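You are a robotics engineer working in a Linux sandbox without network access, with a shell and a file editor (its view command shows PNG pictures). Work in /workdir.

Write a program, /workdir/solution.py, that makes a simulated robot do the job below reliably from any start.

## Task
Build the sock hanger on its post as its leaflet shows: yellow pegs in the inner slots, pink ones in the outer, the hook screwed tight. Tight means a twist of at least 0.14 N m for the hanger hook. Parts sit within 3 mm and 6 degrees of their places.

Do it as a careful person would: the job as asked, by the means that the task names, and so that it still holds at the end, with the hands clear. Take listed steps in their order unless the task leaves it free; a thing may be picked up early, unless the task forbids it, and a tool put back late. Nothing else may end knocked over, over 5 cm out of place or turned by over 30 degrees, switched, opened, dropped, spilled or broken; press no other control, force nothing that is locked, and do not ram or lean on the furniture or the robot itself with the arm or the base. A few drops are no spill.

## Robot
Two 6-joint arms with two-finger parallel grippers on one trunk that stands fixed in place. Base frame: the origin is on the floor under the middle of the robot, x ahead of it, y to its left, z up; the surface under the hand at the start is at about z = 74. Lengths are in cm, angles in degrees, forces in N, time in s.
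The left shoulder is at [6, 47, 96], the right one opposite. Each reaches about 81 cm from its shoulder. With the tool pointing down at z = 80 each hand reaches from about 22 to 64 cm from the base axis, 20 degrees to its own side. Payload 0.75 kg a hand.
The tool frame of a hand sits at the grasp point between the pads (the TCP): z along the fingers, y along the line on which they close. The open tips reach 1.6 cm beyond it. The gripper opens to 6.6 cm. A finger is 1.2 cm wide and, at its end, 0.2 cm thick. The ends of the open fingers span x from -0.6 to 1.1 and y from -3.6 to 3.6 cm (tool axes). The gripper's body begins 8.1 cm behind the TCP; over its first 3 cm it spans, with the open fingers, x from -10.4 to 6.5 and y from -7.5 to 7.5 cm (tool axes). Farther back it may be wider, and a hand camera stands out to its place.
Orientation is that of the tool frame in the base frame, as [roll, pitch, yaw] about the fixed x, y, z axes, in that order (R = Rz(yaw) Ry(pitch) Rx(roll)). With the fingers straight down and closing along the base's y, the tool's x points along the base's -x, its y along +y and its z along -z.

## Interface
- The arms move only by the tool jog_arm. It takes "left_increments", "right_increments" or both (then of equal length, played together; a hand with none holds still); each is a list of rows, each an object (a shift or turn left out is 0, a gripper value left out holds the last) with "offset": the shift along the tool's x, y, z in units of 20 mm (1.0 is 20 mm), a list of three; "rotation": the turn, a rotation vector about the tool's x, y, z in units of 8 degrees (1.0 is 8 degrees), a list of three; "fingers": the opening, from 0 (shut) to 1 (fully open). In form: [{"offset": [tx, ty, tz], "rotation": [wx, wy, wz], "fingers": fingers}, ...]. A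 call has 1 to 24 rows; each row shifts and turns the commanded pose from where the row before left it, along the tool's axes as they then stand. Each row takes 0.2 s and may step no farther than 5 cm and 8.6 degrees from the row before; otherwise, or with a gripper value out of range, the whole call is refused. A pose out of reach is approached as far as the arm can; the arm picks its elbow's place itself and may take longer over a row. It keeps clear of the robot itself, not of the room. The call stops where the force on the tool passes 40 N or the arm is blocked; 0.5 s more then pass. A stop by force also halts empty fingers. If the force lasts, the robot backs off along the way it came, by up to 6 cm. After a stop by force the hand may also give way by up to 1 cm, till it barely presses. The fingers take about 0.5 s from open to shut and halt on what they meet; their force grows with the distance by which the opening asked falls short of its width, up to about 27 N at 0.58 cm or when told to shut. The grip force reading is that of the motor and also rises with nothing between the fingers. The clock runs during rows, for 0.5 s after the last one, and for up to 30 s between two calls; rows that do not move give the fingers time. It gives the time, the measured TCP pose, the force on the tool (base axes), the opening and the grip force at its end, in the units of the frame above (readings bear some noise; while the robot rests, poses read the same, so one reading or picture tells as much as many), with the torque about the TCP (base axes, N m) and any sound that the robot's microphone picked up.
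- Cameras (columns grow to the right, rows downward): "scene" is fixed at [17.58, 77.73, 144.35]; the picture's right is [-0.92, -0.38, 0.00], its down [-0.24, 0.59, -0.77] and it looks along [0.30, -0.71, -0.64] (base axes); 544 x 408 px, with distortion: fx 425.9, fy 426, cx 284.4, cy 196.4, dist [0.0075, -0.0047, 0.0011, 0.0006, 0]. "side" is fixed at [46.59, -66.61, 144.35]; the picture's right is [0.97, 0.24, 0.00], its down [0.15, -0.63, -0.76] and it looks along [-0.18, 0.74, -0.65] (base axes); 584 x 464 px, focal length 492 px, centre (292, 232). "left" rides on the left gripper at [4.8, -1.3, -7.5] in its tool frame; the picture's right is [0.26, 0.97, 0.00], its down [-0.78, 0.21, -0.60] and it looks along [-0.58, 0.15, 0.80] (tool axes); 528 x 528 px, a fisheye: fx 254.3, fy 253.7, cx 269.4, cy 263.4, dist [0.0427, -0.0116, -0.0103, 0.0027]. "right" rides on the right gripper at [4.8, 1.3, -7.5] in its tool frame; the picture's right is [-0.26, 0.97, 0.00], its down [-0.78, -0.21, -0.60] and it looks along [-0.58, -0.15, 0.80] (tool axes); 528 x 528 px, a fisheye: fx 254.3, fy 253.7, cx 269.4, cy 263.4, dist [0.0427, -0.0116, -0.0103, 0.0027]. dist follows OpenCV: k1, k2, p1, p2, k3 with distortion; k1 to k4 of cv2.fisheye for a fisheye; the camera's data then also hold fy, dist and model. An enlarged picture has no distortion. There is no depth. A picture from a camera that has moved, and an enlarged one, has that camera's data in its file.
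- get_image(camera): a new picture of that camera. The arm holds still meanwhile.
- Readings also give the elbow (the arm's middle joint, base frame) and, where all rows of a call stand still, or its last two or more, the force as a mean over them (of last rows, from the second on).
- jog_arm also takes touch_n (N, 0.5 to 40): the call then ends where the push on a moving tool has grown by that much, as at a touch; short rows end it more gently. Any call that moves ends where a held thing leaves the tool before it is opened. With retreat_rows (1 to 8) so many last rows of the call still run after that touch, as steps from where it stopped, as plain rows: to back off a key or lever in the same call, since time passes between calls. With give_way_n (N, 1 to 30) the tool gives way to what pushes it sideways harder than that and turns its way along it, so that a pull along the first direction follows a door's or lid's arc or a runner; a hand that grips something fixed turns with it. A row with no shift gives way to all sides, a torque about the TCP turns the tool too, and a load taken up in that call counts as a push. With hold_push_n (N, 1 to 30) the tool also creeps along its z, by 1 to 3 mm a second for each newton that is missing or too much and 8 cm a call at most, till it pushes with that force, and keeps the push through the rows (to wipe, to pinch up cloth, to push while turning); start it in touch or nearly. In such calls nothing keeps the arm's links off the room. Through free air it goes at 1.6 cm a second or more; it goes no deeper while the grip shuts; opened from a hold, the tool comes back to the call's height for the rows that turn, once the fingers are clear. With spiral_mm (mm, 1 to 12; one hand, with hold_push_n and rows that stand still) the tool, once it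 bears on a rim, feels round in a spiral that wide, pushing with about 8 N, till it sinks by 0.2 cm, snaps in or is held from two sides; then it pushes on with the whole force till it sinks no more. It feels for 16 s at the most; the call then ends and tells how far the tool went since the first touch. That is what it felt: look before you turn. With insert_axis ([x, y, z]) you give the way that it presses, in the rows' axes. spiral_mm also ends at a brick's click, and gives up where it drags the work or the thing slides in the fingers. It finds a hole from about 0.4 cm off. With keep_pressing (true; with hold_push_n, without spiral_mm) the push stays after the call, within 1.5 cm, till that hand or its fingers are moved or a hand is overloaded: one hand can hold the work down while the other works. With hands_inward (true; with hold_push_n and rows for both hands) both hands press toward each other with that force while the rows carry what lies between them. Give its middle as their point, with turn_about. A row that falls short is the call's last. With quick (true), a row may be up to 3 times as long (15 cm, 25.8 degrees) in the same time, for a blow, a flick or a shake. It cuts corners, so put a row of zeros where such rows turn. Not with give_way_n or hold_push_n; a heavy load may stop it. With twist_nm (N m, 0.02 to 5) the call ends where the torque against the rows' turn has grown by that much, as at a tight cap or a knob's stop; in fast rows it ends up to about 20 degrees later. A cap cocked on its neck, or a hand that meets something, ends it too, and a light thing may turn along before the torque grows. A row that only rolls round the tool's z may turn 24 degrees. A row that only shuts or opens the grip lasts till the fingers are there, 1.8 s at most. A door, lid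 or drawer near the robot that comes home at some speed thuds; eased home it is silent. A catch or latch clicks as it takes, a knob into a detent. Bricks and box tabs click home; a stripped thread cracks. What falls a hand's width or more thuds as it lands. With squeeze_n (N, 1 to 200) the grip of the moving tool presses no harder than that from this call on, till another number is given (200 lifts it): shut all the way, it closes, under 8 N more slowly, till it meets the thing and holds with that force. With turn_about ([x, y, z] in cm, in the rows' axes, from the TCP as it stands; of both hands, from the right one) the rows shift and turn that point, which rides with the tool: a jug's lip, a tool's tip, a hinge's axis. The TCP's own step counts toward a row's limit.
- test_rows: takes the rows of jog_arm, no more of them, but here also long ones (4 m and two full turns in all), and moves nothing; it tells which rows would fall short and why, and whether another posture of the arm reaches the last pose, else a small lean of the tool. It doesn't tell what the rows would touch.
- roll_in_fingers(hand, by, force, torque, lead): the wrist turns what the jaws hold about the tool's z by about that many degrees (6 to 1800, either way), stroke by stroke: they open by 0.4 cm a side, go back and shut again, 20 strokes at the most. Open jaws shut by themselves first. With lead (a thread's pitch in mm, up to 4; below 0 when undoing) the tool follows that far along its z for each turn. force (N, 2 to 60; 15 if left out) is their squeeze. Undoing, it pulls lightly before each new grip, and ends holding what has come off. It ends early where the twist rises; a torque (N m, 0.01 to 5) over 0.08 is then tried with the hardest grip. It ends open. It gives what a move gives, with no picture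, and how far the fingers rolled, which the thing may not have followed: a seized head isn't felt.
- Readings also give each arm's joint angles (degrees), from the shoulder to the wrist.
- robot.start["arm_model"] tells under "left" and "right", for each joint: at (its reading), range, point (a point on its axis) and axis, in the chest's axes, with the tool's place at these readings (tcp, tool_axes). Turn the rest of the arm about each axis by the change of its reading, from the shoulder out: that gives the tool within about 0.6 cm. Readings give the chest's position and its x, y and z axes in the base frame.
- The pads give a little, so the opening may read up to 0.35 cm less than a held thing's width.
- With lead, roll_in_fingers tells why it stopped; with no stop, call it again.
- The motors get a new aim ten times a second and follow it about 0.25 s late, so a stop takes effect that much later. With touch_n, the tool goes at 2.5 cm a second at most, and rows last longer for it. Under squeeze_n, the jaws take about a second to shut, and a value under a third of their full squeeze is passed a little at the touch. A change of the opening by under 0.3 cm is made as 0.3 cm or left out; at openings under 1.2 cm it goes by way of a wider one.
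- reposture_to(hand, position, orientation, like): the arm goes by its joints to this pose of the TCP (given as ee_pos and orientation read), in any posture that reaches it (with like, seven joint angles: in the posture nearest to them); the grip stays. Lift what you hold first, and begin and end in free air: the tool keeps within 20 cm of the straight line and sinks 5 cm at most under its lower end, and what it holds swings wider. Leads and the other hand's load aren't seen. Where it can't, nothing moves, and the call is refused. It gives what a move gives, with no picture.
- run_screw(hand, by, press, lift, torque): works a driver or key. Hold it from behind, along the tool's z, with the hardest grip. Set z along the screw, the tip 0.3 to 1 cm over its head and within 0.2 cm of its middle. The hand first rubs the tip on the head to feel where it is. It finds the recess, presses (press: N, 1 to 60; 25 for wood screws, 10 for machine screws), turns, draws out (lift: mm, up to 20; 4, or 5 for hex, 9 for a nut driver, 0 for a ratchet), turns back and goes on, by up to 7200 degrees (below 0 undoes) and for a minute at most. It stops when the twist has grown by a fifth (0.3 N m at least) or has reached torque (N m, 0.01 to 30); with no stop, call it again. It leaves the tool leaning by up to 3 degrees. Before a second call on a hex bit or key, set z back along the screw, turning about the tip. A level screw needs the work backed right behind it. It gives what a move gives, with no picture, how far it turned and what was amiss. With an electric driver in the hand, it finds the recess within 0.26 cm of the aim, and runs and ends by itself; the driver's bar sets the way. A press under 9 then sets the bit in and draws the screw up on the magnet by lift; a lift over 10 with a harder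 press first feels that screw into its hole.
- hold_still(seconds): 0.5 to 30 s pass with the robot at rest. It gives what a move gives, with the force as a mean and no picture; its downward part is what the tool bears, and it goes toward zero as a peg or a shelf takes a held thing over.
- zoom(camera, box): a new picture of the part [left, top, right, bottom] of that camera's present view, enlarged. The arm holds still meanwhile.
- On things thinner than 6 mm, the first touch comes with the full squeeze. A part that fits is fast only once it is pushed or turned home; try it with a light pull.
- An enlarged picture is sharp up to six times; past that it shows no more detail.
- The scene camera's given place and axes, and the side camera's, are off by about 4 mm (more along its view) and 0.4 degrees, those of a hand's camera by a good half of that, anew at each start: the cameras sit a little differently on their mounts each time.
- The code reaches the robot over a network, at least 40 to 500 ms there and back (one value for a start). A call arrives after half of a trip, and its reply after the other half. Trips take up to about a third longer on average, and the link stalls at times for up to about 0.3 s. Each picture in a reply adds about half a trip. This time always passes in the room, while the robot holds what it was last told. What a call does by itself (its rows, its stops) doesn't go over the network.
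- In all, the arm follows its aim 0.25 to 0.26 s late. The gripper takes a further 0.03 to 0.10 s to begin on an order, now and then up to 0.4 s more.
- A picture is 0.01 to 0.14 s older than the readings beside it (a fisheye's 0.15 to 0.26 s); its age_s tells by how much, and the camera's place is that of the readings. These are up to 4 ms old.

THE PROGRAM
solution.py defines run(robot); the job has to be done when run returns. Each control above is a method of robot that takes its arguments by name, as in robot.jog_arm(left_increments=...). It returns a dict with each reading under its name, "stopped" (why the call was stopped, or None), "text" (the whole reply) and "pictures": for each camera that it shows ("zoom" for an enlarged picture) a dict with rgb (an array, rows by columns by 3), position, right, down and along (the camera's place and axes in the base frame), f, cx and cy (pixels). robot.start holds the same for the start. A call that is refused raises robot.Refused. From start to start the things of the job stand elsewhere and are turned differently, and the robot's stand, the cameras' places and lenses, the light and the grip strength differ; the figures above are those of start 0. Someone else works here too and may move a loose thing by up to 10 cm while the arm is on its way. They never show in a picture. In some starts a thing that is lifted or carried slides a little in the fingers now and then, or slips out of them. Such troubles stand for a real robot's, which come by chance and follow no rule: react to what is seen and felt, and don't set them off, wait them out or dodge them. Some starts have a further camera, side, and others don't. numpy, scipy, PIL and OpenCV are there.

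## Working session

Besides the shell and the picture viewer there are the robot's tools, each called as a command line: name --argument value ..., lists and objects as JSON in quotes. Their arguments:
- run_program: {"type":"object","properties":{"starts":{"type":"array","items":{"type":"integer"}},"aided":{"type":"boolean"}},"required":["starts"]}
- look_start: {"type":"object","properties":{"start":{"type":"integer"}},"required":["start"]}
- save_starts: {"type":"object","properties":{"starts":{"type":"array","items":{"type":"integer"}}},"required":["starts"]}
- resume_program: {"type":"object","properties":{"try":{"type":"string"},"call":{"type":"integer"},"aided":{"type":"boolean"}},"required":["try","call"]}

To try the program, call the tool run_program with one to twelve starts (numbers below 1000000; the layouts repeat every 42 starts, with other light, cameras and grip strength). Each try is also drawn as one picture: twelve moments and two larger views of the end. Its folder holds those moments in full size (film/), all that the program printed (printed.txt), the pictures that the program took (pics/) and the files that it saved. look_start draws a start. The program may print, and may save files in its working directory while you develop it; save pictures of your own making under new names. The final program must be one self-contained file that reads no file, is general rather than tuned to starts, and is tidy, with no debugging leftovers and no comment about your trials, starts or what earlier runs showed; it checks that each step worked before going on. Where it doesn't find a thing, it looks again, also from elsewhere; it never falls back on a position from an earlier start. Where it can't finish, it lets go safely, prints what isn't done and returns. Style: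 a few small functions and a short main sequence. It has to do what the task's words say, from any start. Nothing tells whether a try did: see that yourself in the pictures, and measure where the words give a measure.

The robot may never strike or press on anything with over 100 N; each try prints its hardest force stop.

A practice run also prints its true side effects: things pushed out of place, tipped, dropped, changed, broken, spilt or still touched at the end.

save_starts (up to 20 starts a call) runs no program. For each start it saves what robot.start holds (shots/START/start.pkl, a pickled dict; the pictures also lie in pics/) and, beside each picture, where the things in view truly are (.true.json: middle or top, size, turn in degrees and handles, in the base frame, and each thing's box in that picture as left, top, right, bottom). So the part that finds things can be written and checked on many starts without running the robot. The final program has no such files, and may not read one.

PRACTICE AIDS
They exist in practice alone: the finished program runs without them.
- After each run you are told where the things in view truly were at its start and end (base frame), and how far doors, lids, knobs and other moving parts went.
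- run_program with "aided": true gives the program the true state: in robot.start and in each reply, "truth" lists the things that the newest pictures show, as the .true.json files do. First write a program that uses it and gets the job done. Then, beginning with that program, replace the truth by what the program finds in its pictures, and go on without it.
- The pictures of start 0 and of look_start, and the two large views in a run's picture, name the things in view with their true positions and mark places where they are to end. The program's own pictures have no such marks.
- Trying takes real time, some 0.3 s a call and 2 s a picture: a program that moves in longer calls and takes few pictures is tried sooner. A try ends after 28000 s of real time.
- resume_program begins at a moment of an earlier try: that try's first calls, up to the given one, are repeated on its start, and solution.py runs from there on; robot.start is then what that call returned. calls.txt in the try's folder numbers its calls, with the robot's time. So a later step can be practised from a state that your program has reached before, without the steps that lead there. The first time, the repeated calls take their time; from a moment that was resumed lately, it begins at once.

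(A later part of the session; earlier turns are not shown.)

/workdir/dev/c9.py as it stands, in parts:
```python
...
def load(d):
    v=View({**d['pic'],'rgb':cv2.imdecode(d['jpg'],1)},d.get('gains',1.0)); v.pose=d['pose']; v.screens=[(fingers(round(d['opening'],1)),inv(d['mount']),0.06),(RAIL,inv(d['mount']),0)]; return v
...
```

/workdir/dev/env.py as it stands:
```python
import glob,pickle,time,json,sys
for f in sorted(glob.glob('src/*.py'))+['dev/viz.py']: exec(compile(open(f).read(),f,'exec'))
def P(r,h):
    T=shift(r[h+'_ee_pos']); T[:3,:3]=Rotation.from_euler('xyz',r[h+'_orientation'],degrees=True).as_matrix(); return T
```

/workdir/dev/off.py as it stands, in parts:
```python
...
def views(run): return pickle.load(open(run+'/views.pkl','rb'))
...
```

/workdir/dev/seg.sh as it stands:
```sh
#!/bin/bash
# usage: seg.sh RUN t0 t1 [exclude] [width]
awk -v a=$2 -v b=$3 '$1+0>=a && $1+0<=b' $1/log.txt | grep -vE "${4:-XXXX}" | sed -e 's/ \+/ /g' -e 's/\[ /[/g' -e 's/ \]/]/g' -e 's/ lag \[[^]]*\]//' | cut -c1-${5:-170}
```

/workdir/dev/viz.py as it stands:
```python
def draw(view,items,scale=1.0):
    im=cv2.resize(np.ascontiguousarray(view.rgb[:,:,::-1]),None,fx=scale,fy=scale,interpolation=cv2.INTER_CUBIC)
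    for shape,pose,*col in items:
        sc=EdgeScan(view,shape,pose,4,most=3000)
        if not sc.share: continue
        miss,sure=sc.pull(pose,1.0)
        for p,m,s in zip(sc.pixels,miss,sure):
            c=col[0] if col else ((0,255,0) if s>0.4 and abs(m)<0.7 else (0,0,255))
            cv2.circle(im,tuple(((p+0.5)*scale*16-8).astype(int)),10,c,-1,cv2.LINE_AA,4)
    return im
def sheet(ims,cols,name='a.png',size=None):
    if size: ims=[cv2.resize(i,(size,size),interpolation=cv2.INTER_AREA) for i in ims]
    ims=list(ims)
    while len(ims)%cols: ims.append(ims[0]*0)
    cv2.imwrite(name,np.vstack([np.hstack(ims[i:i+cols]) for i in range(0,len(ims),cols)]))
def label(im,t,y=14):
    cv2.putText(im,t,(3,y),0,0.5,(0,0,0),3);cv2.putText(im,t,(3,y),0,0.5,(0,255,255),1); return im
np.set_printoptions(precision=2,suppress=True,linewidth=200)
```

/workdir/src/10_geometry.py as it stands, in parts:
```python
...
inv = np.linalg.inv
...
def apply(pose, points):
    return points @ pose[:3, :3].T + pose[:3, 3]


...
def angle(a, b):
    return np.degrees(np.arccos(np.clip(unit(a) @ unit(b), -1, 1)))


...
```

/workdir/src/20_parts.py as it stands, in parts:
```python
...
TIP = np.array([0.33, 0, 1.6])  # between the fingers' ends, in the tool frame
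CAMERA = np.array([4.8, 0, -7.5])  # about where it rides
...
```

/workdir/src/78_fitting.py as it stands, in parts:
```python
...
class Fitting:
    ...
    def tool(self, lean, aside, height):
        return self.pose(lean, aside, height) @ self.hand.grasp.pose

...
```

View /workdir/a.png

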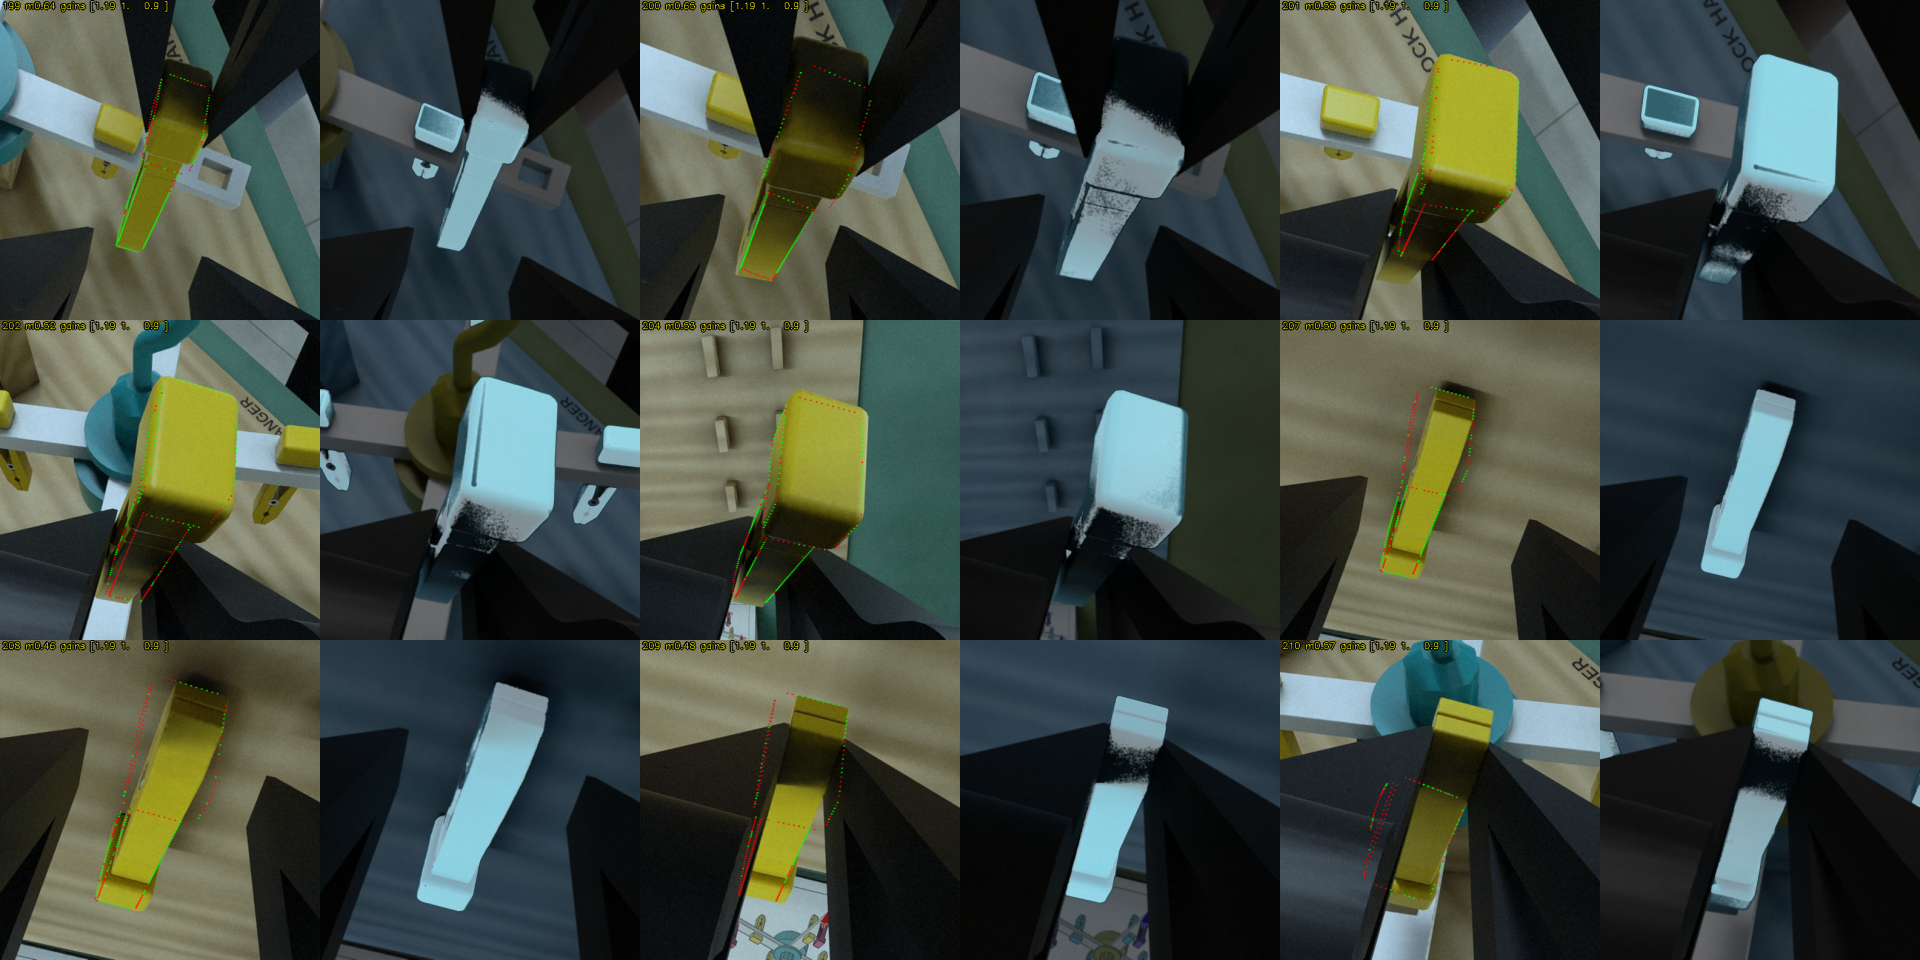

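```bash
cd /workdir && grep -oE "passed its limit at [0-9]+ N" -r runs/*/log.txt | sort -u | awk '{print $1,$5}' | sed 's/\/log.txt:passed//' | sort -k2 -n | tail -20; bash dev/seg.sh runs/047_start300 386 396 "LOOK" 420; grep -E "IDENT" runs/047_start300/log.txt | cut -c1-150 | head -20
```

```text
runs/039_start64 40
runs/038_start14 48
runs/047_start300 53
 388.5 l 14 q [-24. 8. 139. -36. 28. -0.] p [31.21 29.77 81.05] err [-0.08 -0.12 -0.26] F [-2.1, 1.6, 1.5] [-0.02, -0.03, -0.04] w 1.92 
 388.5 locate ARM n 15 m 0.70 s 0.92 mid [37.37 28.02 76.21] moved [-0.05 0.13 -0.03] [0.1 -0.4 0.7] 
 391.7 l 6 q [-26. 14. 138. -45. 22. 7.] p [31.26 28.7 78.02] err [-0.09 -0.11 0.09] F [-8.9, 7.6, 19.8] [0.26, 0.32, -0.03] w 1.96 
 391.7 locate ARM n 15 m 0.69 s 0.93 mid [37.53 28.06 76.21] moved [0.16 0.04 0.01] [0. 0.3 0.7] 
 394.1 l 4 q [-26. 14. 138. -46. 22. 7.] p [31.45 28.74 78.01] err [0. 0. 0.] F [-2.0, 0.0, 3.4] [0.03, -0.09, 0.08] w 1.89 stopped in row 3 (left hand): the force on the tool passed its limit at 53 N (the readings are from after the stop); the commanded pose is now the measured one
 394.1 TEXT ["left joints allow a turn about the tool's z of: [160.0, -180.0]", 'stops so far: 1, the hardest at 53 N', 'stopped in row 3 (left hand): the force on the tool passed its limit at 53 N (the readings are from after the stop); the commanded pose is now the measured one']
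 394.1 STEP pick_up TROUBLE the left hand was stopped: stopped in row 3 (left hand): the force on the tool passed its limit at 53 N (the readings are from after the stop); the commanded pose is now the measured one
 394.1 STEP survey None cpu 0.0
 394.1 STEP recover None cpu 0.0
 394.1 STEP choose ARM [37.5 28.1 76.2] | l tip[2.1 -0.4 -1.1] z[0. -1. 0.3] x[0. -0.3 -1.] w1.6 > r tip[2.6 0. 0.4] z[0.5 0. -0.9] x[-0.9 0. -0.5] w2.2 | cost 0.2 seat [51.1 6.2 83.9] entry [-1. 1. 0.] cpu 1.9
  76.3 IDENT 15 ARM m 0.69 s 1.00 [57.19 37.09 75.67] tilt 18 OK true (array([ 0.19, -0.41, -0.13]), 17) cpu 3.6
  76.3 IDENT 16 ARM m 0.83 s 0.50 [36.91 29.43 80.94] tilt 97 NONE true (array([ 0.11, -0.77,  4.94]), 90) cpu 4.6
  76.3 IDENT 17 ARM m 0.43 s 0.64 [28.83  6.31 81.5 ] tilt 3 NONE true (array([-24.77,  -2.09,   6.  ]), 9) cpu 0.9
  76.3 IDENT 18 ARM m 0.80 s 0.70 [34.77 40.52 75.16] tilt 9 NONE true (array([ 0.07, -0.08, -0.24]), 10) cpu 2.9
  96.7 IDENT 20 HOOK m 0.83 s 0.92 [ 31.45 -22.3   77.31] tilt 91 OK true (array([-0.25, -0.3 , -0.19]), 92) cpu 7.1
  96.7 IDENT 21 PEGS['yellow'] m 0.82 s 1.00 [ 52.89 -30.42  78.19] tilt 2 OK true (array([ 0.19, -0.42, -0.81]), 0) cpu 1.6
  96.7 IDENT 22 PEGS['yellow'] m 0.84 s 1.00 [ 44.59 -35.52  78.54] tilt 2 OK true (array([-0.11, -0.52, -0.46]), 0) cpu 1.8
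  96.7 IDENT 23 PEGS['yellow'] m 0.85 s 0.77 [ 44.58 -25.29  78.63] tilt 1 OK true (array([-0.12, -0.29, -0.37]), 0) cpu 2.3
  96.7 IDENT 24 PEGS['pink'] m 0.83 s 1.00 [ 52.74 -35.57  78.2 ] tilt 2 OK true (array([ 0.04, -0.57, -0.8 ]), 0) cpu 1.7
  96.7 IDENT 25 PEGS['pink'] m 0.82 s 0.77 [ 44.68 -30.36  78.84] tilt 4 OK true (array([-0.02, -0.36, -0.16]), 0) cpu 1.6
  96.7 IDENT 26 PEGS['pink'] m 0.84 s 0.72 [ 44.61 -20.11  77.96] tilt 2 OK true (array([-0.09, -0.11, -1.04]), 0) cpu 1.7
  96.7 IDENT 27 PEGS['pink'] m 0.84 s 0.49 [ 52.56 -25.42  78.8 ] tilt 1 OK true (array([-0.14, -0.42, -0.2 ]), 0) cpu 1.7
 125.2 IDENT 29 ARM m 0.80 s 1.00 [53.56  7.85 75.07] tilt 9 OK true (array([-0.04, -0.55, -0.43]), 9) cpu 4.4
 125.2 IDENT 30 ARM m 0.85 s 0.57 [37.14 30.2  78.48] tilt 87 NONE true (array([ 0.34, -0.  ,  2.48]), 90) cpu 5.0
 143.1 IDENT 33 ARM m 0.41 s 0.98 [65.39 21.85 79.2 ] tilt 170 NONE true (array([  8.39, -15.65,   3.4 ]), 17) cpu 0.9
 143.1 IDENT 34 ARM m 0.44 s 0.92 [65.72 17.19 79.12] tilt 167 NONE true (array([12.12,  8.79,  3.62]), 9) cpu 0.9
 149.5 IDENT 36 ARM m 0.84 s 0.99 [34.84 40.36 75.34] tilt 9 OK true (array([ 0.14, -0.24, -0.06]), 10) cpu 5.6
 149.5 IDENT 37 ARM m 0.71 s 0.92 [37.13 27.85 76.63] tilt 99 OK true (array([ 0.33, -2.35,  0.63]), 90) cpu 3.7
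 196.8 IDENT 46 PEGS['yellow'] m 0.45 s 1.00 [ 50.85 -19.34  80.6 ] tilt 0 NONE true (array([-1.85,  0.66,  1.6 ]), 0) cpu 0.6
 201.4 IDENT 48 PEGS['yellow'] m 0.86 s 1.00 [ 52.72 -20.54  78.25] tilt 1 OK true (array([ 0.02, -0.54, -0.75]), 0) cpu 2.7
```

```bash
cd /workdir && cat > dev/c18.py <<'EOF'
exec(open('dev/env.py').read())
np.set_printoptions(precision=2,suppress=True,linewidth=200)
R=[]
for r in sorted(glob.glob('runs/04[1237]*')):
    D=pickle.load(open(r+'/views.pkl','rb')); last=None
    for d in D:
        if d['fits'] and d['fits'][0][0].startswith('PEGS') and d['fits'][0][4] is not None and d['opening']<2.25:
            s,p,m,sh,g=d['fits'][0]; tool=inv(d['mount']@g); tip=apply(tool,TIP)
            if abs(tip[:2]).max()>1 or abs(d['opening']+0.1-np.array([1,1.4,1.5,2.2])).min()>0.15: continue
            key=(r,d['hand'],round(d['opening'],1),round(angle(apply(tool,CAMERA)+5.8*Z,Z)/6))
            if key==last: continue
            last=key; R.append((angle(apply(tool,CAMERA)+5.8*Z,Z),tip[2],abs(tool[0,1])>0.7,m,sh))
R=np.array(R)
for name,k in (('head',R[:,1]>-0.8),('body',R[:,1]<=-0.8)):
  for wide in (1,0):
    for lo,hi in ((0,8),(8,14),(14,20),(20,26),(26,34),(34,60),(60,180)):
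        s=R[k&(R[:,2]==wide)&(R[:,0]>=lo)&(R[:,0]<hi)]
        if len(s): print(name,'wide' if wide else 'narrow',lo,hi,len(s),np.percentile(s[:,3],[0,10,50]),'share',np.median(s[:,4]).round(2))
EOF
python dev/c18.py
```

```text
head wide 0 8 37 [0.67 0.71 0.82] share 0.6
head wide 8 14 13 [0.69 0.71 0.77] share 0.74
head wide 14 20 3 [0.67 0.68 0.71] share 0.77
head wide 20 26 155 [0.6  0.72 0.77] share 0.79
head wide 26 34 52 [0.61 0.7  0.79] share 0.81
head wide 34 60 165 [0.64 0.75 0.8 ] share 0.82
head narrow 0 8 3 [0.72 0.73 0.77] share 0.31
head narrow 20 26 9 [0.   0.56 0.74] share 0.72
head narrow 26 34 24 [0.66 0.67 0.7 ] share 0.72
head narrow 34 60 13 [0.64 0.67 0.68] share 0.81
head narrow 60 180 1 [0.66 0.66 0.66] share 0.88
body wide 0 8 2 [0.59 0.61 0.68] share 0.86
body wide 8 14 1 [0.74 0.74 0.74] share 0.76
body wide 14 20 18 [0.64 0.67 0.75] share 0.76
body wide 20 26 39 [0.69 0.72 0.76] share 0.78
body wide 26 34 8 [0.73 0.73 0.78] share 0.74
body wide 34 60 5 [0.66 0.69 0.73] share 0.83
body wide 60 180 8 [0.63 0.63 0.69] share 0.66
body narrow 14 20 1 [0.55 0.55 0.55] share 0.81
body narrow 34 60 5 [0.62 0.64 0.67] share 0.76
body narrow 60 180 3 [0.59 0.61 0.67] share 0.63
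```

```bash
cd /workdir; ls; wc -l src/*; cat src/10_geometry.py src/20_parts.py
```

```text
a.png
b.png
build.py
dev
mont.py
old
pics
runs
shots
solution.py
src
start0
summ.py
  177 src/10_geometry.py
  106 src/20_parts.py
  198 src/30_vision.py
   46 src/40_kinematics.py
  155 src/50_hand.py
   93 src/60_scene.py
  221 src/70_finding.py
  109 src/75_survey.py
  159 src/78_fitting.py
  188 src/80_planning.py
  197 src/85_skills.py
  130 src/90_job.py
 1779 total
import contextlib
import copy
import functools
import heapq
import itertools

import cv2
import numpy as np
from scipy.optimize import least_squares
from scipy.spatial import ConvexHull
from scipy.spatial.transform import Rotation

# ---------------------------------------------------------------- geometry (cm, degrees, 4 x 4 poses)

X, Y, Z = np.eye(3)
inv = np.linalg.inv
norm = np.linalg.norm


def unit(v):
    return v / np.maximum(norm(v, axis=-1, keepdims=True), 1e-9)


def soft(value, low, high):
    return np.clip((value - low) / (high - low), 0, 1)


def shift(v):
    pose = np.tile(np.eye(4), np.shape(v)[:-1] + (1, 1))
    pose[..., :3, 3] = v
    return pose


def turn(rotvec):
    pose = shift(0 * rotvec)
    matrices = Rotation.from_rotvec(np.reshape(rotvec, (-1, 3)), degrees=True).as_matrix()
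    pose[..., :3, :3] = matrices.reshape(pose.shape[:-2] + (3, 3))
    return pose


def frame(origin, y, z):
    """The pose at origin with this z axis and, as nearly as can be, this y axis."""
    z = unit(np.asarray(z, float))
    x = unit(np.cross(y, z))
    pose = shift(origin)
    pose[:3, :3] = np.column_stack([x, np.cross(z, x), z])
    return pose


def upright(pose):
    return frame(pose[:3, 3], pose[:3, 1], Z)


def apply(pose, points):
    return points @ pose[:3, :3].T + pose[:3, 3]


def rotvec(pose):
    return Rotation.from_matrix(pose[:3, :3]).as_rotvec(degrees=True)


def angle(a, b):
    return np.degrees(np.arccos(np.clip(unit(a) @ unit(b), -1, 1)))


def gap(a, b):
    """Distance and angle between two poses."""
    return norm(a[:3, 3] - b[:3, 3]), norm(rotvec(inv(a) @ b))


def blend(a, b, share):
    pose = a @ turn(share * rotvec(inv(a) @ b))
    pose[:3, 3] = a[:3, 3] + share * (b[:3, 3] - a[:3, 3])
    return pose


def box(xs, ys, zs):
    return np.array(list(itertools.product(xs, ys, zs)), float)


def ring(radius, z, count=36):
    a = np.arange(count) * 2 * np.pi / count
    return np.column_stack([radius * np.cos(a), radius * np.sin(a), np.full(count, z)])


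def cylinder(radius, low, high, count=24):
    return np.vstack([ring(radius, low, count), ring(radius, high, count)])


def rect(xs, ys, z):
    return box(xs, ys, [z])[[0, 1, 3, 2]]


def loop(points, radius=0.0):
    return [(a, b, radius) for a, b in zip(points, np.roll(points, -1, 0))]


def prism(low, high, radius=0.0):
    return loop(low, radius) + loop(high, radius) + [(a, b, radius) for a, b in zip(low, high)]


class Solids:
    """Convex bodies, each given by its corners. rim holds points along their edges, about grain apart."""

    def __init__(self, bodies, grain=0.5):
        self.corners = [np.asarray(b, float) for b in bodies]
        hulls = [ConvexHull(b) for b in self.corners]
        planes = [np.unique(hull.equations.round(5), axis=0) for hull in hulls]
        self.first = np.cumsum([0] + [len(p) for p in planes[:-1]])
        self.planes = np.vstack(planes).astype(np.float32)
        self.extent = np.vstack(self.corners)
        self.low, self.high = self.extent.min(0), self.extent.max(0)
        self.middle = (self.low + self.high) / 2
        self.size = norm(self.extent - self.middle, axis=1).max()
        lines = [np.linspace(a, b, 2 + int(norm(b - a) / grain))
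                 for hull in hulls for face in hull.simplices for a, b, _ in loop(hull.points[face])]
        points = np.vstack([self.extent] + lines)
        self.rim = points[np.unique((points / grain).round(), axis=0, return_index=True)[1]]

    def heights(self, points):
        return points.astype(np.float32) @ self.planes[:, :3].T + self.planes[:, 3]

    def distance(self, points):
        """How far each point lies outside (negative: inside)."""
        return np.maximum.reduceat(self.heights(points), self.first, axis=-1).min(-1)

    def nearest(self, points, most):
        """The least distance of these points, or most if that is less."""
        points = points[((points > self.low - most) & (points < self.high + most)).all(1)]
        return min(most, self.distance(points).min()) if len(points) else most

    def cut(self, points, eye, grow=0.0):
        """Whether a body lies on the line from each point to the eye."""
        near, far = self.heights(points) - grow, self.heights(eye) - grow
        with np.errstate(divide='ignore', invalid='ignore'):
            t = near / (near - far)
        enter = np.where(near > 0, np.where(far > 0, 2, t), 0)
        leave = np.where((near <= 0) & (far > 0), t, 1)
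        return (np.maximum.reduceat(enter, self.first, axis=1)
                < np.minimum.reduceat(leave, self.first, axis=1)).any(1)


class Shape(Solids):
    """A part: its bodies, its colour, and points on its edges (round ones have a radius)."""

    def __init__(self, colour, bodies, edges, spacing=0.14):
        super().__init__(bodies)
        self.colour = colour
        samples = []
        for a, b, radius in edges:
            count = max(1, round(norm(b - a) / spacing))
            for share in (np.arange(count) + 0.5) / count:
                for r in {radius, -radius}:
                    samples.append([*(a + share * (b - a)), *unit(b - a), r])
        samples = np.array(samples)
        self.points, self.tangents, self.radii = samples[:, :3], samples[:, 3:6], samples[:, 6:]

    def outline(self, eye):
        """The edge points that an eye (in the part's frame) sees, with their tangents."""
        points = self.points + self.radii * unit(np.cross(self.tangents, eye - self.points))
        seen = ~self.cut(points, eye, -0.012)
        return points[seen], self.tangents[seen]


def clearance(bodies, obstacles, most):
    """The least distance between two lists of (solids, pose), or most if that is less."""
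    others, places = zip(*obstacles)
    backs, low, high = inv(np.array(places)), np.array([o.low for o in others]), np.array([o.high for o in others])
    for solids, pose in bodies:
        poses = backs @ pose
        middles = poses[:, :3, :3] @ solids.middle + poses[:, :3, 3]
        for k in np.flatnonzero(norm(middles - np.clip(middles, low, high), axis=1) < solids.size + most):
            most = others[k].nearest(apply(poses[k], solids.rim), most)
            most = solids.nearest(apply(inv(poses[k]), others[k].rim), most)
            if most <= 0:
                return most
    return most
# ---------------------------------------------------------------- the parts, the board and the gripper

SLOTS = {'yellow': 7.8, 'pink': 13.2}  # the slots' distances from the hub's axis
ARM_TOP = 1.0
RING = 7.62  # how high the middle of the hook's ring is
TIP = np.array([0.33, 0, 1.6])  # between the fingers' ends, in the tool frame
CAMERA = np.array([4.8, 0, -7.5])  # about where it rides
WIDE_OPEN = 6.6


def hub_shape():
    """Origin: the middle of the top face. The sockets lie on the x and y axes."""
    edges = loop(ring(3.6, 0, 72)) + loop(ring(3.6, -2.2, 72)) + [(-2.2 * Z, 0 * Z, 3.6), (Z, 2.3 * Z, 0.4)]
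    for k in range(4):
        edges += loop(apply(turn(90 * k * Z), rect((1.27, 2.93), (-0.53, 0.53), 0)))
    return Shape('teal', [cylinder(3.6, -2.2, 0), cylinder(0.4, 0, 2.4, 12)], edges)


def arm_shapes():
    """An arm, its slots' rims alone and its tenon's edges alone; in the hub's frame, as it sits in the socket on the x axis."""
    (a0, a1), (b0, b1) = [(r - 0.83, r + 0.83) for r in SLOTS.values()]
    length, width, slot, height = (1.3, 15.0), (-1.1, 1.1), (-0.57, 0.57), (0, ARM_TOP)
    tenon = ((1.3, 2.9), (-0.5, 0.5), (-2.0, 0))
    bodies = [box(length, ys, height) for ys in ((-1.1, -0.57), (0.57, 1.1))] + [box(*tenon[:2], (-2.0, ARM_TOP))]
    bodies += [box(xs, width, height) for xs in ((1.3, a0), (a1, b0), (b1, 15.0))]
    edges = []
    for xs, ys, zs in ((length, width, height), tenon, ((a0, a1), slot, height), ((b0, b1), slot, height)):
        edges += prism(rect(xs, ys, zs[0]), rect(xs, ys, zs[1]))
    rims = [edge for xs in ((a0, a1), (b0, b1)) for z in height for edge in loop(rect(xs, slot, z))]
    stub = prism(rect(*tenon[:2], 0), rect(*tenon[:2], -2.0))[4:]
    return Shape('white', bodies, edges), Shape('white', bodies, rims, 0.07), Shape('white', bodies, stub, 0.07)


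def peg_shapes(colour):
    """A peg, and its head alone. Origin: under the middle of the head."""
    core, bevel = ((-0.95, 0.95), (-0.55, 0.55), (0.15, 1.05)), 0.15
    outward = unit(np.array([v for v in itertools.product((-1.0, 0, 1), repeat=3) if any(v)]))
    head = (box(*core)[:, None] + bevel * outward).reshape(-1, 3)
    neck, knee, tip = [rect((-x, x), (-0.5, 0.5), z) for x, z in ((0.75, 0), (0.75, -4.8), (0.33, -5.8))]
    edges = prism(*[rect(*core[:2], z) for z in core[2]], bevel)
    body = loop(neck) + loop(tip) + [(a, b, 0) for a, b in zip([*neck, *knee], [*knee, *tip])]
    return Shape(colour, [head, np.vstack([neck, knee, tip])], edges + body, 0.1), Shape(colour, [head], edges, 0.07)


def hook_shape():
    """Origin: under the middle of the disc. The wire lies in the x-z plane."""
    sweep = np.radians(np.linspace(235, -20, 9))
    wire = np.vstack([3.25 * Z, 4.8 * Z, RING * Z + 2.2 * np.column_stack([np.cos(sweep), 0 * sweep, np.sin(sweep)])])
    foot, shoulder, neck = [ring(radius, z, 12) for radius, z in ((1.4, 0.6), (1.4, 2.55), (0.5, 3.25))]
    bodies = [cylinder(2.8, 0, 0.6), np.vstack([foot, shoulder, neck])]
    edges = loop(ring(2.8, 0, 48)) + loop(ring(2.8, 0.6, 48)) + loop(foot)
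    edges += [(0 * Z, 0.6 * Z, 2.8), (0.6 * Z, 2.55 * Z, 1.38)]
    for a, b in zip(wire, wire[1:]):
        bodies.append(apply(frame(a, Y, b - a), cylinder(0.38, 0, norm(b - a), 8)))
        edges.append((a, b, 0.38))
    return Shape('teal', bodies, edges)


HUB, (ARM, RIMS, TENON), HOOK = hub_shape(), arm_shapes(), hook_shape()
FLIP = shift(ARM_TOP * Z) @ turn(180 * X)  # turns an arm upside down
REVERSE = shift(2 * ARM.middle * X) @ turn(180 * Z)  # and end for end
HEADS = dict(map(peg_shapes, SLOTS))  # what shows of each kind of peg over its rack
PEGS = {shape.colour: shape for shape in HEADS}
NAMES = {ARM: 'arm', HOOK: 'hook', **{shape: colour + ' peg' for colour, shape in PEGS.items()}}

# The board's frame: its origin is the hub's, x points away from the robot and y along the board.
BOARD_TOP, TABLE_TOP, RACK_TOP = -9.6, -10.5, -3.2
BOARD_X, BOARD_Y, RACK_X = (-16.3, 17.3), (-41, 41), (-0.5, 7.5)
GROUND = Solids([box((-60, 60), (-80, 80), (TABLE_TOP - 9, TABLE_TOP)),
                 box(BOARD_X, BOARD_Y, (TABLE_TOP - 9, BOARD_TOP))], 200)
POST = Solids([apply(turn(45 * Z), box((-2.3, 2.3), (-2.3, 2.3), (BOARD_TOP, -2.2)))], 0.8)
RACKS = Solids([box((x - 1.25, x + 1.25), (-38.7, -18.4), (RACK_TOP - 1, RACK_TOP)) for x in RACK_X]
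               + [box((x - 1.25, x + 1.25), ys, (BOARD_TOP, RACK_TOP)) for x in RACK_X
                  for ys in ((-38.7, -37.7), (-19.4, -18.4))], 0.8)
RESTS = Solids([box((x - 1.6, x + 1.6), (y - 0.4, y + 0.4), (BOARD_TOP, BOARD_TOP + 2.4))
                for x in (-10.8, -3.8, 3.2, 10.2) for y in (26.3, 32.8)], 0.8)
LEAFLET = Solids([np.vstack([box((18.3, 42), (-22.7, 22.7), [TABLE_TOP]), box((37, 42), (-24, 24), [17])])], 3)
STAND = Solids([box((-40, 18), (-65, 65), (0, 84))], 200)  # what the robot stands on, in the base frame


def blade(opening, side):
    """A finger's end and its section 4.7 cm farther back."""
    sections = (((-0.17, 0.84), (0, 0.146), 1.6), ((-2.02, 1.71), (0.55, 2.45), -3.1))
    return [(rect(*section) + opening / 2 * Y) * [1, side, 1] for section in sections]


@functools.cache
def fingers(opening):
    bodies, edges = [], []
    for side in (-1, 1):
        tip, middle = blade(opening, side)
        ys = side * (opening / 2 + np.array([0.7, 2.85]))
        knuckle = np.vstack([middle, box((-2.8, 2.9), ys, (-4.1, -5.3)), box((-2.1, 2.1), ys, [-7.7])])
        bodies += [np.vstack([tip, middle]), knuckle]
        edges += loop(tip) + [(a, a + 0.7 * (b - a), 0) for a, b in zip(tip, middle)]
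    return Shape('grey', bodies, edges, 0.1)


RAIL = Solids([box((-2.4, 2.4), (-8, 8), (-10.5, -7.5))], 1.0)
HOUSING = Solids([box((2, 6.7), (-2.4, 2.4), (-10.3, -7.0)), box((-4.2, 2.5), (-2.5, 2.5), (-14, -8.3)),
                  box((-10.5, -4), (-2.8, 2.8), (-14.6, -10)), cylinder(4.2, -24, -14, 8)], 1.0)
LIMBS = Solids([box((-3, 9), (-5, 5), (0, 33))], 3), Solids([cylinder(3.8, -3, 30, 8)], 3)


def gripper(pose, opening):
    return [(fingers(round(opening, 1)), pose), (RAIL, pose), (HOUSING, pose)]
```

```bash
cd /workdir; cat src/30_vision.py
```

```text
# ---------------------------------------------------------------- pictures and fitting parts to them


class View:
    """One picture with its camera. pose is the camera's place in the base frame; gains undo its colour cast."""

    def __init__(self, picture, gains=1.0):
        self.pose = shift(picture['position'])
        self.pose[:3, :3] = Rotation.from_matrix(
            np.column_stack([picture[k] for k in ('right', 'down', 'along')])).as_matrix()
        self.focal = np.array([picture['f'], picture.get('fy', picture['f'])])
        self.centre = np.array([picture['cx'], picture['cy']]) - 0.5
        self.fisheye = picture['dist'] if picture.get('model') == 'fisheye' else None
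        self.rgb = picture['rgb']
        self.image = cv2.GaussianBlur((self.rgb * gains).astype(np.float32), (0, 0), 0.8) + 12
        self.masks = {}
        self.screens = []

    def bend(self, theta):
        return theta * np.polyval([*self.fisheye[::-1], 1], theta ** 2)

    def project(self, points):
        """Pixels of points given in the camera's frame."""
        flat = points[..., :2]
        if self.fisheye is None:
            return flat / np.maximum(points[..., 2:], 0.1) * self.focal + self.centre
        theta = np.arctan2(norm(flat, axis=-1, keepdims=True), points[..., 2:])
        return unit(flat) * self.bend(np.minimum(theta, 1.4)) * self.focal + self.centre

    def rays(self, pixels):
        flat = (pixels - self.centre) / self.focal
        if self.fisheye is None:
            return unit(np.concatenate([flat, np.ones_like(flat[..., :1])], -1))
        table = np.linspace(0, 1.4, 200)
        theta = np.interp(norm(flat, axis=-1, keepdims=True), self.bend(table), table)
        return np.concatenate([unit(flat) * np.sin(theta), np.cos(theta)], -1)

    def inside(self, pixels, margin=2):
        return ((pixels > margin) & (pixels < np.array(self.rgb.shape[1::-1]) - 1 - margin)).all(-1)

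    def sees(self, points):
        return (self.inside(self.project(points)) & (points[:, 2] > 0)).any()

    def hidden(self):
        """The pixels that fingers and known parts cover."""
        covered = np.zeros(self.rgb.shape[:2], np.uint8)
        for solids, place, _ in self.screens:
            if isinstance(solids, Shape):
                covered |= silhouette(self, solids, place)
        return covered

    def mask(self, colour):
        """How well each pixel matches a part's colour, from 0 to 1."""
        if colour not in self.masks:
            r, g, b = np.moveaxis(np.log(self.image), 2, 0)
            self.masks[colour] = {
                'teal': lambda: soft(np.minimum(g, b + 0.05) - r, 0.2, 0.42),
                'yellow': lambda: soft(g - b, 0.62, 0.95) * soft(r - g, 0.65, 0.45),
                'pink': lambda: soft(r - g + 0.6 * (b - g), 0.15, 0.29),
                'white': lambda: soft(r - b, 0.42, 0.24) * soft(g - r, 0.12, 0.04) * soft(r - g, 0.3, 0.2)
                * soft(g, 4.1, 4.5),
                'grey': lambda: soft(r - b, 0.42, 0.24) * soft(g - r, 0.12, 0.04),
            }[colour]().astype(np.float32)
        return self.masks[colour]


def sample(image, pixels):
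    return cv2.remap(image, pixels.astype(np.float32), None, cv2.INTER_LINEAR, borderMode=cv2.BORDER_REPLICATE)


def nudge(pose, pivot, step):
    """Shift a pose by step[:3] and turn it by step[3:] about a point, all in its own frame."""
    return pose @ shift(pivot + step[:3]) @ turn(step[3:]) @ shift(-pivot)


class EdgeScan:
    """Edge strength across a part's outline, for a part at a pose in the camera's frame."""

    def __init__(self, view, shape, pose, span, most=420):
        eye = inv(pose)[:3, 3]
        points, tangents = shape.outline(eye)
        total = len(points)
        keep = view.inside(view.project(apply(pose, points))) & (norm(np.cross(tangents, unit(eye - points)), axis=1) > 0.2)
        for solids, place, grow in view.screens:
            keep &= ~solids.cut(apply(inv(place) @ pose, points), inv(place)[:3, 3], grow)
        self.share = keep.sum() / max(total, 1)
        keep = np.flatnonzero(keep)[::max(1, int(np.ceil(keep.sum() / most)))]
        self.view, self.points, tangents = view, points[keep], tangents[keep]
        if len(keep) < 12:
            self.share = 0
            return
        self.pixels = view.project(apply(pose, self.points))
        along = unit(view.project(apply(pose, self.points + 0.01 * tangents)) - self.pixels)
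        self.across = along[:, ::-1] * [-1, 1]
        self.steps = np.arange(-span - 1, span + 2)
        line = self.pixels[:, None] + self.steps[:, None] * self.across[:, None]
        tone = sum(sample(view.image, line + k * along[:, None]) for k in (-1.5, 0, 1.5)) / 3
        slope = norm(np.gradient(tone, axis=1), axis=2)
        strength = slope ** 2 / (slope ** 2 + (0.03 * tone.mean(2)) ** 2)
        strength *= (slope / (cv2.dilate(slope, np.ones((1, 5))) + 1e-6)) ** 4
        self.inner = True
        for side in (-1, 1):
            beyond = apply(inv(pose), 200 * view.rays(self.pixels + 2 * side * self.across))
            solid = shape.cut(beyond, eye)
            match = sample(view.mask(shape.colour), line + 2.5 * side * self.across[:, None])
            strength *= np.where(solid[:, None], 0.35 + 0.65 * match, 1 - 0.6 * match)
            self.inner &= solid
        self.strength = strength * view.inside(line, 1)

    def offsets(self, pose):
        return ((self.view.project(apply(pose, self.points)) - self.pixels) * self.across).sum(1)

    def pull(self, pose, width):
        """For each point: how far off the likeliest edge lies, and how sure that is."""
        apart = self.steps - self.offsets(pose)[:, None]
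        weight = self.strength * np.exp(-0.5 * (apart / width) ** 2)
        total = weight.sum(1)
        return (weight * apart).sum(1) / (total + 1e-9), total / (total + 0.25) * (~self.inner | (width < 5))

    def hits(self, pose):
        miss, sure = self.pull(pose, 1.0)
        return sure * (abs(miss) < 0.8)


class Fit:
    """A part's pose in the camera's frame, the share of its outline in view and how much of that matches."""

    def __init__(self, pose, share=0.0, match=0.0, info=None):
        self.pose, self.share, self.match, self.info = pose, share, match, info


def fit(view, shape, guess, slack=(0.5, 4.0), span=12, axes=np.eye(3), start=None):
    """Draw a part's outline, from the guess or from another start, onto the edges within span pixels.

    slack: how far (cm, degrees) the guess may be off, along and about these axes of the part's frame."""
    pose, basis = guess if start is None else start, np.kron(np.eye(2), axes)
    stiffness = basis / np.concatenate([np.broadcast_to(s, 3) for s in slack]) ** 2.0 @ basis.T
    probes = [nudge(np.eye(4), shape.middle, 0.01 * e) for e in np.eye(6)]
    widths = [w for w in (24, 16, 11, 8, 5.5, 4, 2.8, 2, 1.4, 1.2) if w <= span / 2]
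    for k, width in enumerate(widths):
        if k % 2 == 0:
            scan = EdgeScan(view, shape, pose, int(2.5 * width + 2))
            if not scan.share:
                return Fit(pose)
            slopes = np.column_stack([scan.offsets(pose @ probe) / 0.01 for probe in probes])
        for _ in range(4):
            miss, sure = scan.pull(pose, width)
            weighted = slopes.T * sure / (width + 1) ** 2 / 2
            away = inv(pose) @ guess
            back = np.concatenate([apply(away, shape.middle) - shape.middle, rotvec(away)])
            info = weighted @ slopes
            pose = nudge(pose, shape.middle, 1.3 * np.linalg.solve(info + stiffness, weighted @ miss + stiffness @ back))
    return Fit(pose, scan.share, np.average(scan.hits(pose), weights=1 - 0.7 * scan.inner), info / 100 + stiffness)


def match_outlines(view, shape, poses, reach):
    """Slide the silhouette of each pose (all about one point) by up to reach over the part's colour.

    Gives the best score and its pose."""
    middle = apply(poses[0], shape.middle)
    facing = frame(0 * Z, Y, middle)
    cell = shape.size / 32
    focal, half, slide = norm(middle) / cell, 42, int(reach / cell) + 1
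    axis = np.arange(-half - slide, half + slide + 1) / focal
    rays = apply(facing, np.dstack([*np.meshgrid(axis, axis), np.ones((len(axis),) * 2)]))
    pixels = view.project(rays)
    known = view.inside(pixels, 0) & (rays[..., 2] > 0.1)
    known &= sample(view.hidden, pixels) == 0
    patch = np.where(known, 2 * sample(view.mask(shape.colour), pixels) - 1, -0.1).astype(np.float32)
    away = norm(np.dstack(np.mgrid[-slide:slide + 1, -slide:slide + 1]), axis=2) / slide
    found = []
    for pose in poses:
        stencil = np.zeros((2 * half + 1,) * 2, np.uint8)
        local = inv(facing) @ pose
        for body in shape.corners:
            p = apply(local, body)
            corners = ((p[:, :2] / np.maximum(p[:, 2:], 0.1) * focal + half) * 8).astype(np.int32)
            cv2.fillConvexPoly(stencil, cv2.convexHull(corners), 1, shift=3)
        halo = cv2.dilate(stencil, np.ones((9, 9), np.uint8)) - stencil
        scores = cv2.matchTemplate(patch, (stencil - 0.5 * halo).astype(np.float32), cv2.TM_CCORR)
        scores -= 0.5 * halo.sum() + 0.05 * stencil.sum() * away ** 2
        row, col = np.unravel_index(scores.argmax(), scores.shape)
        moved = unit(apply(facing, np.array([col - slide, row - slide, focal]))) * norm(middle)
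        found.append((scores[row, col] * cell ** 2, shift(moved - middle) @ pose))
    return max(found, key=lambda f: f[0])


def silhouette(view, solids, pose):
    """The pixels that bodies at this pose in the camera's frame cover."""
    covered = np.zeros(view.rgb.shape[:2], np.uint8)
    for body in solids.corners:
        points = apply(pose, body)
        points = (points[:, None] + np.linspace(0, 1, 9)[:, None, None, None] * (points - points[:, None])).reshape(-1, 3)
        points = points[points[:, 2] > 0.5]
        if len(points):
            cv2.fillConvexPoly(covered, cv2.convexHull(np.clip(view.project(points), -3e4, 3e4).astype(np.int32)), 1)
    return covered
```

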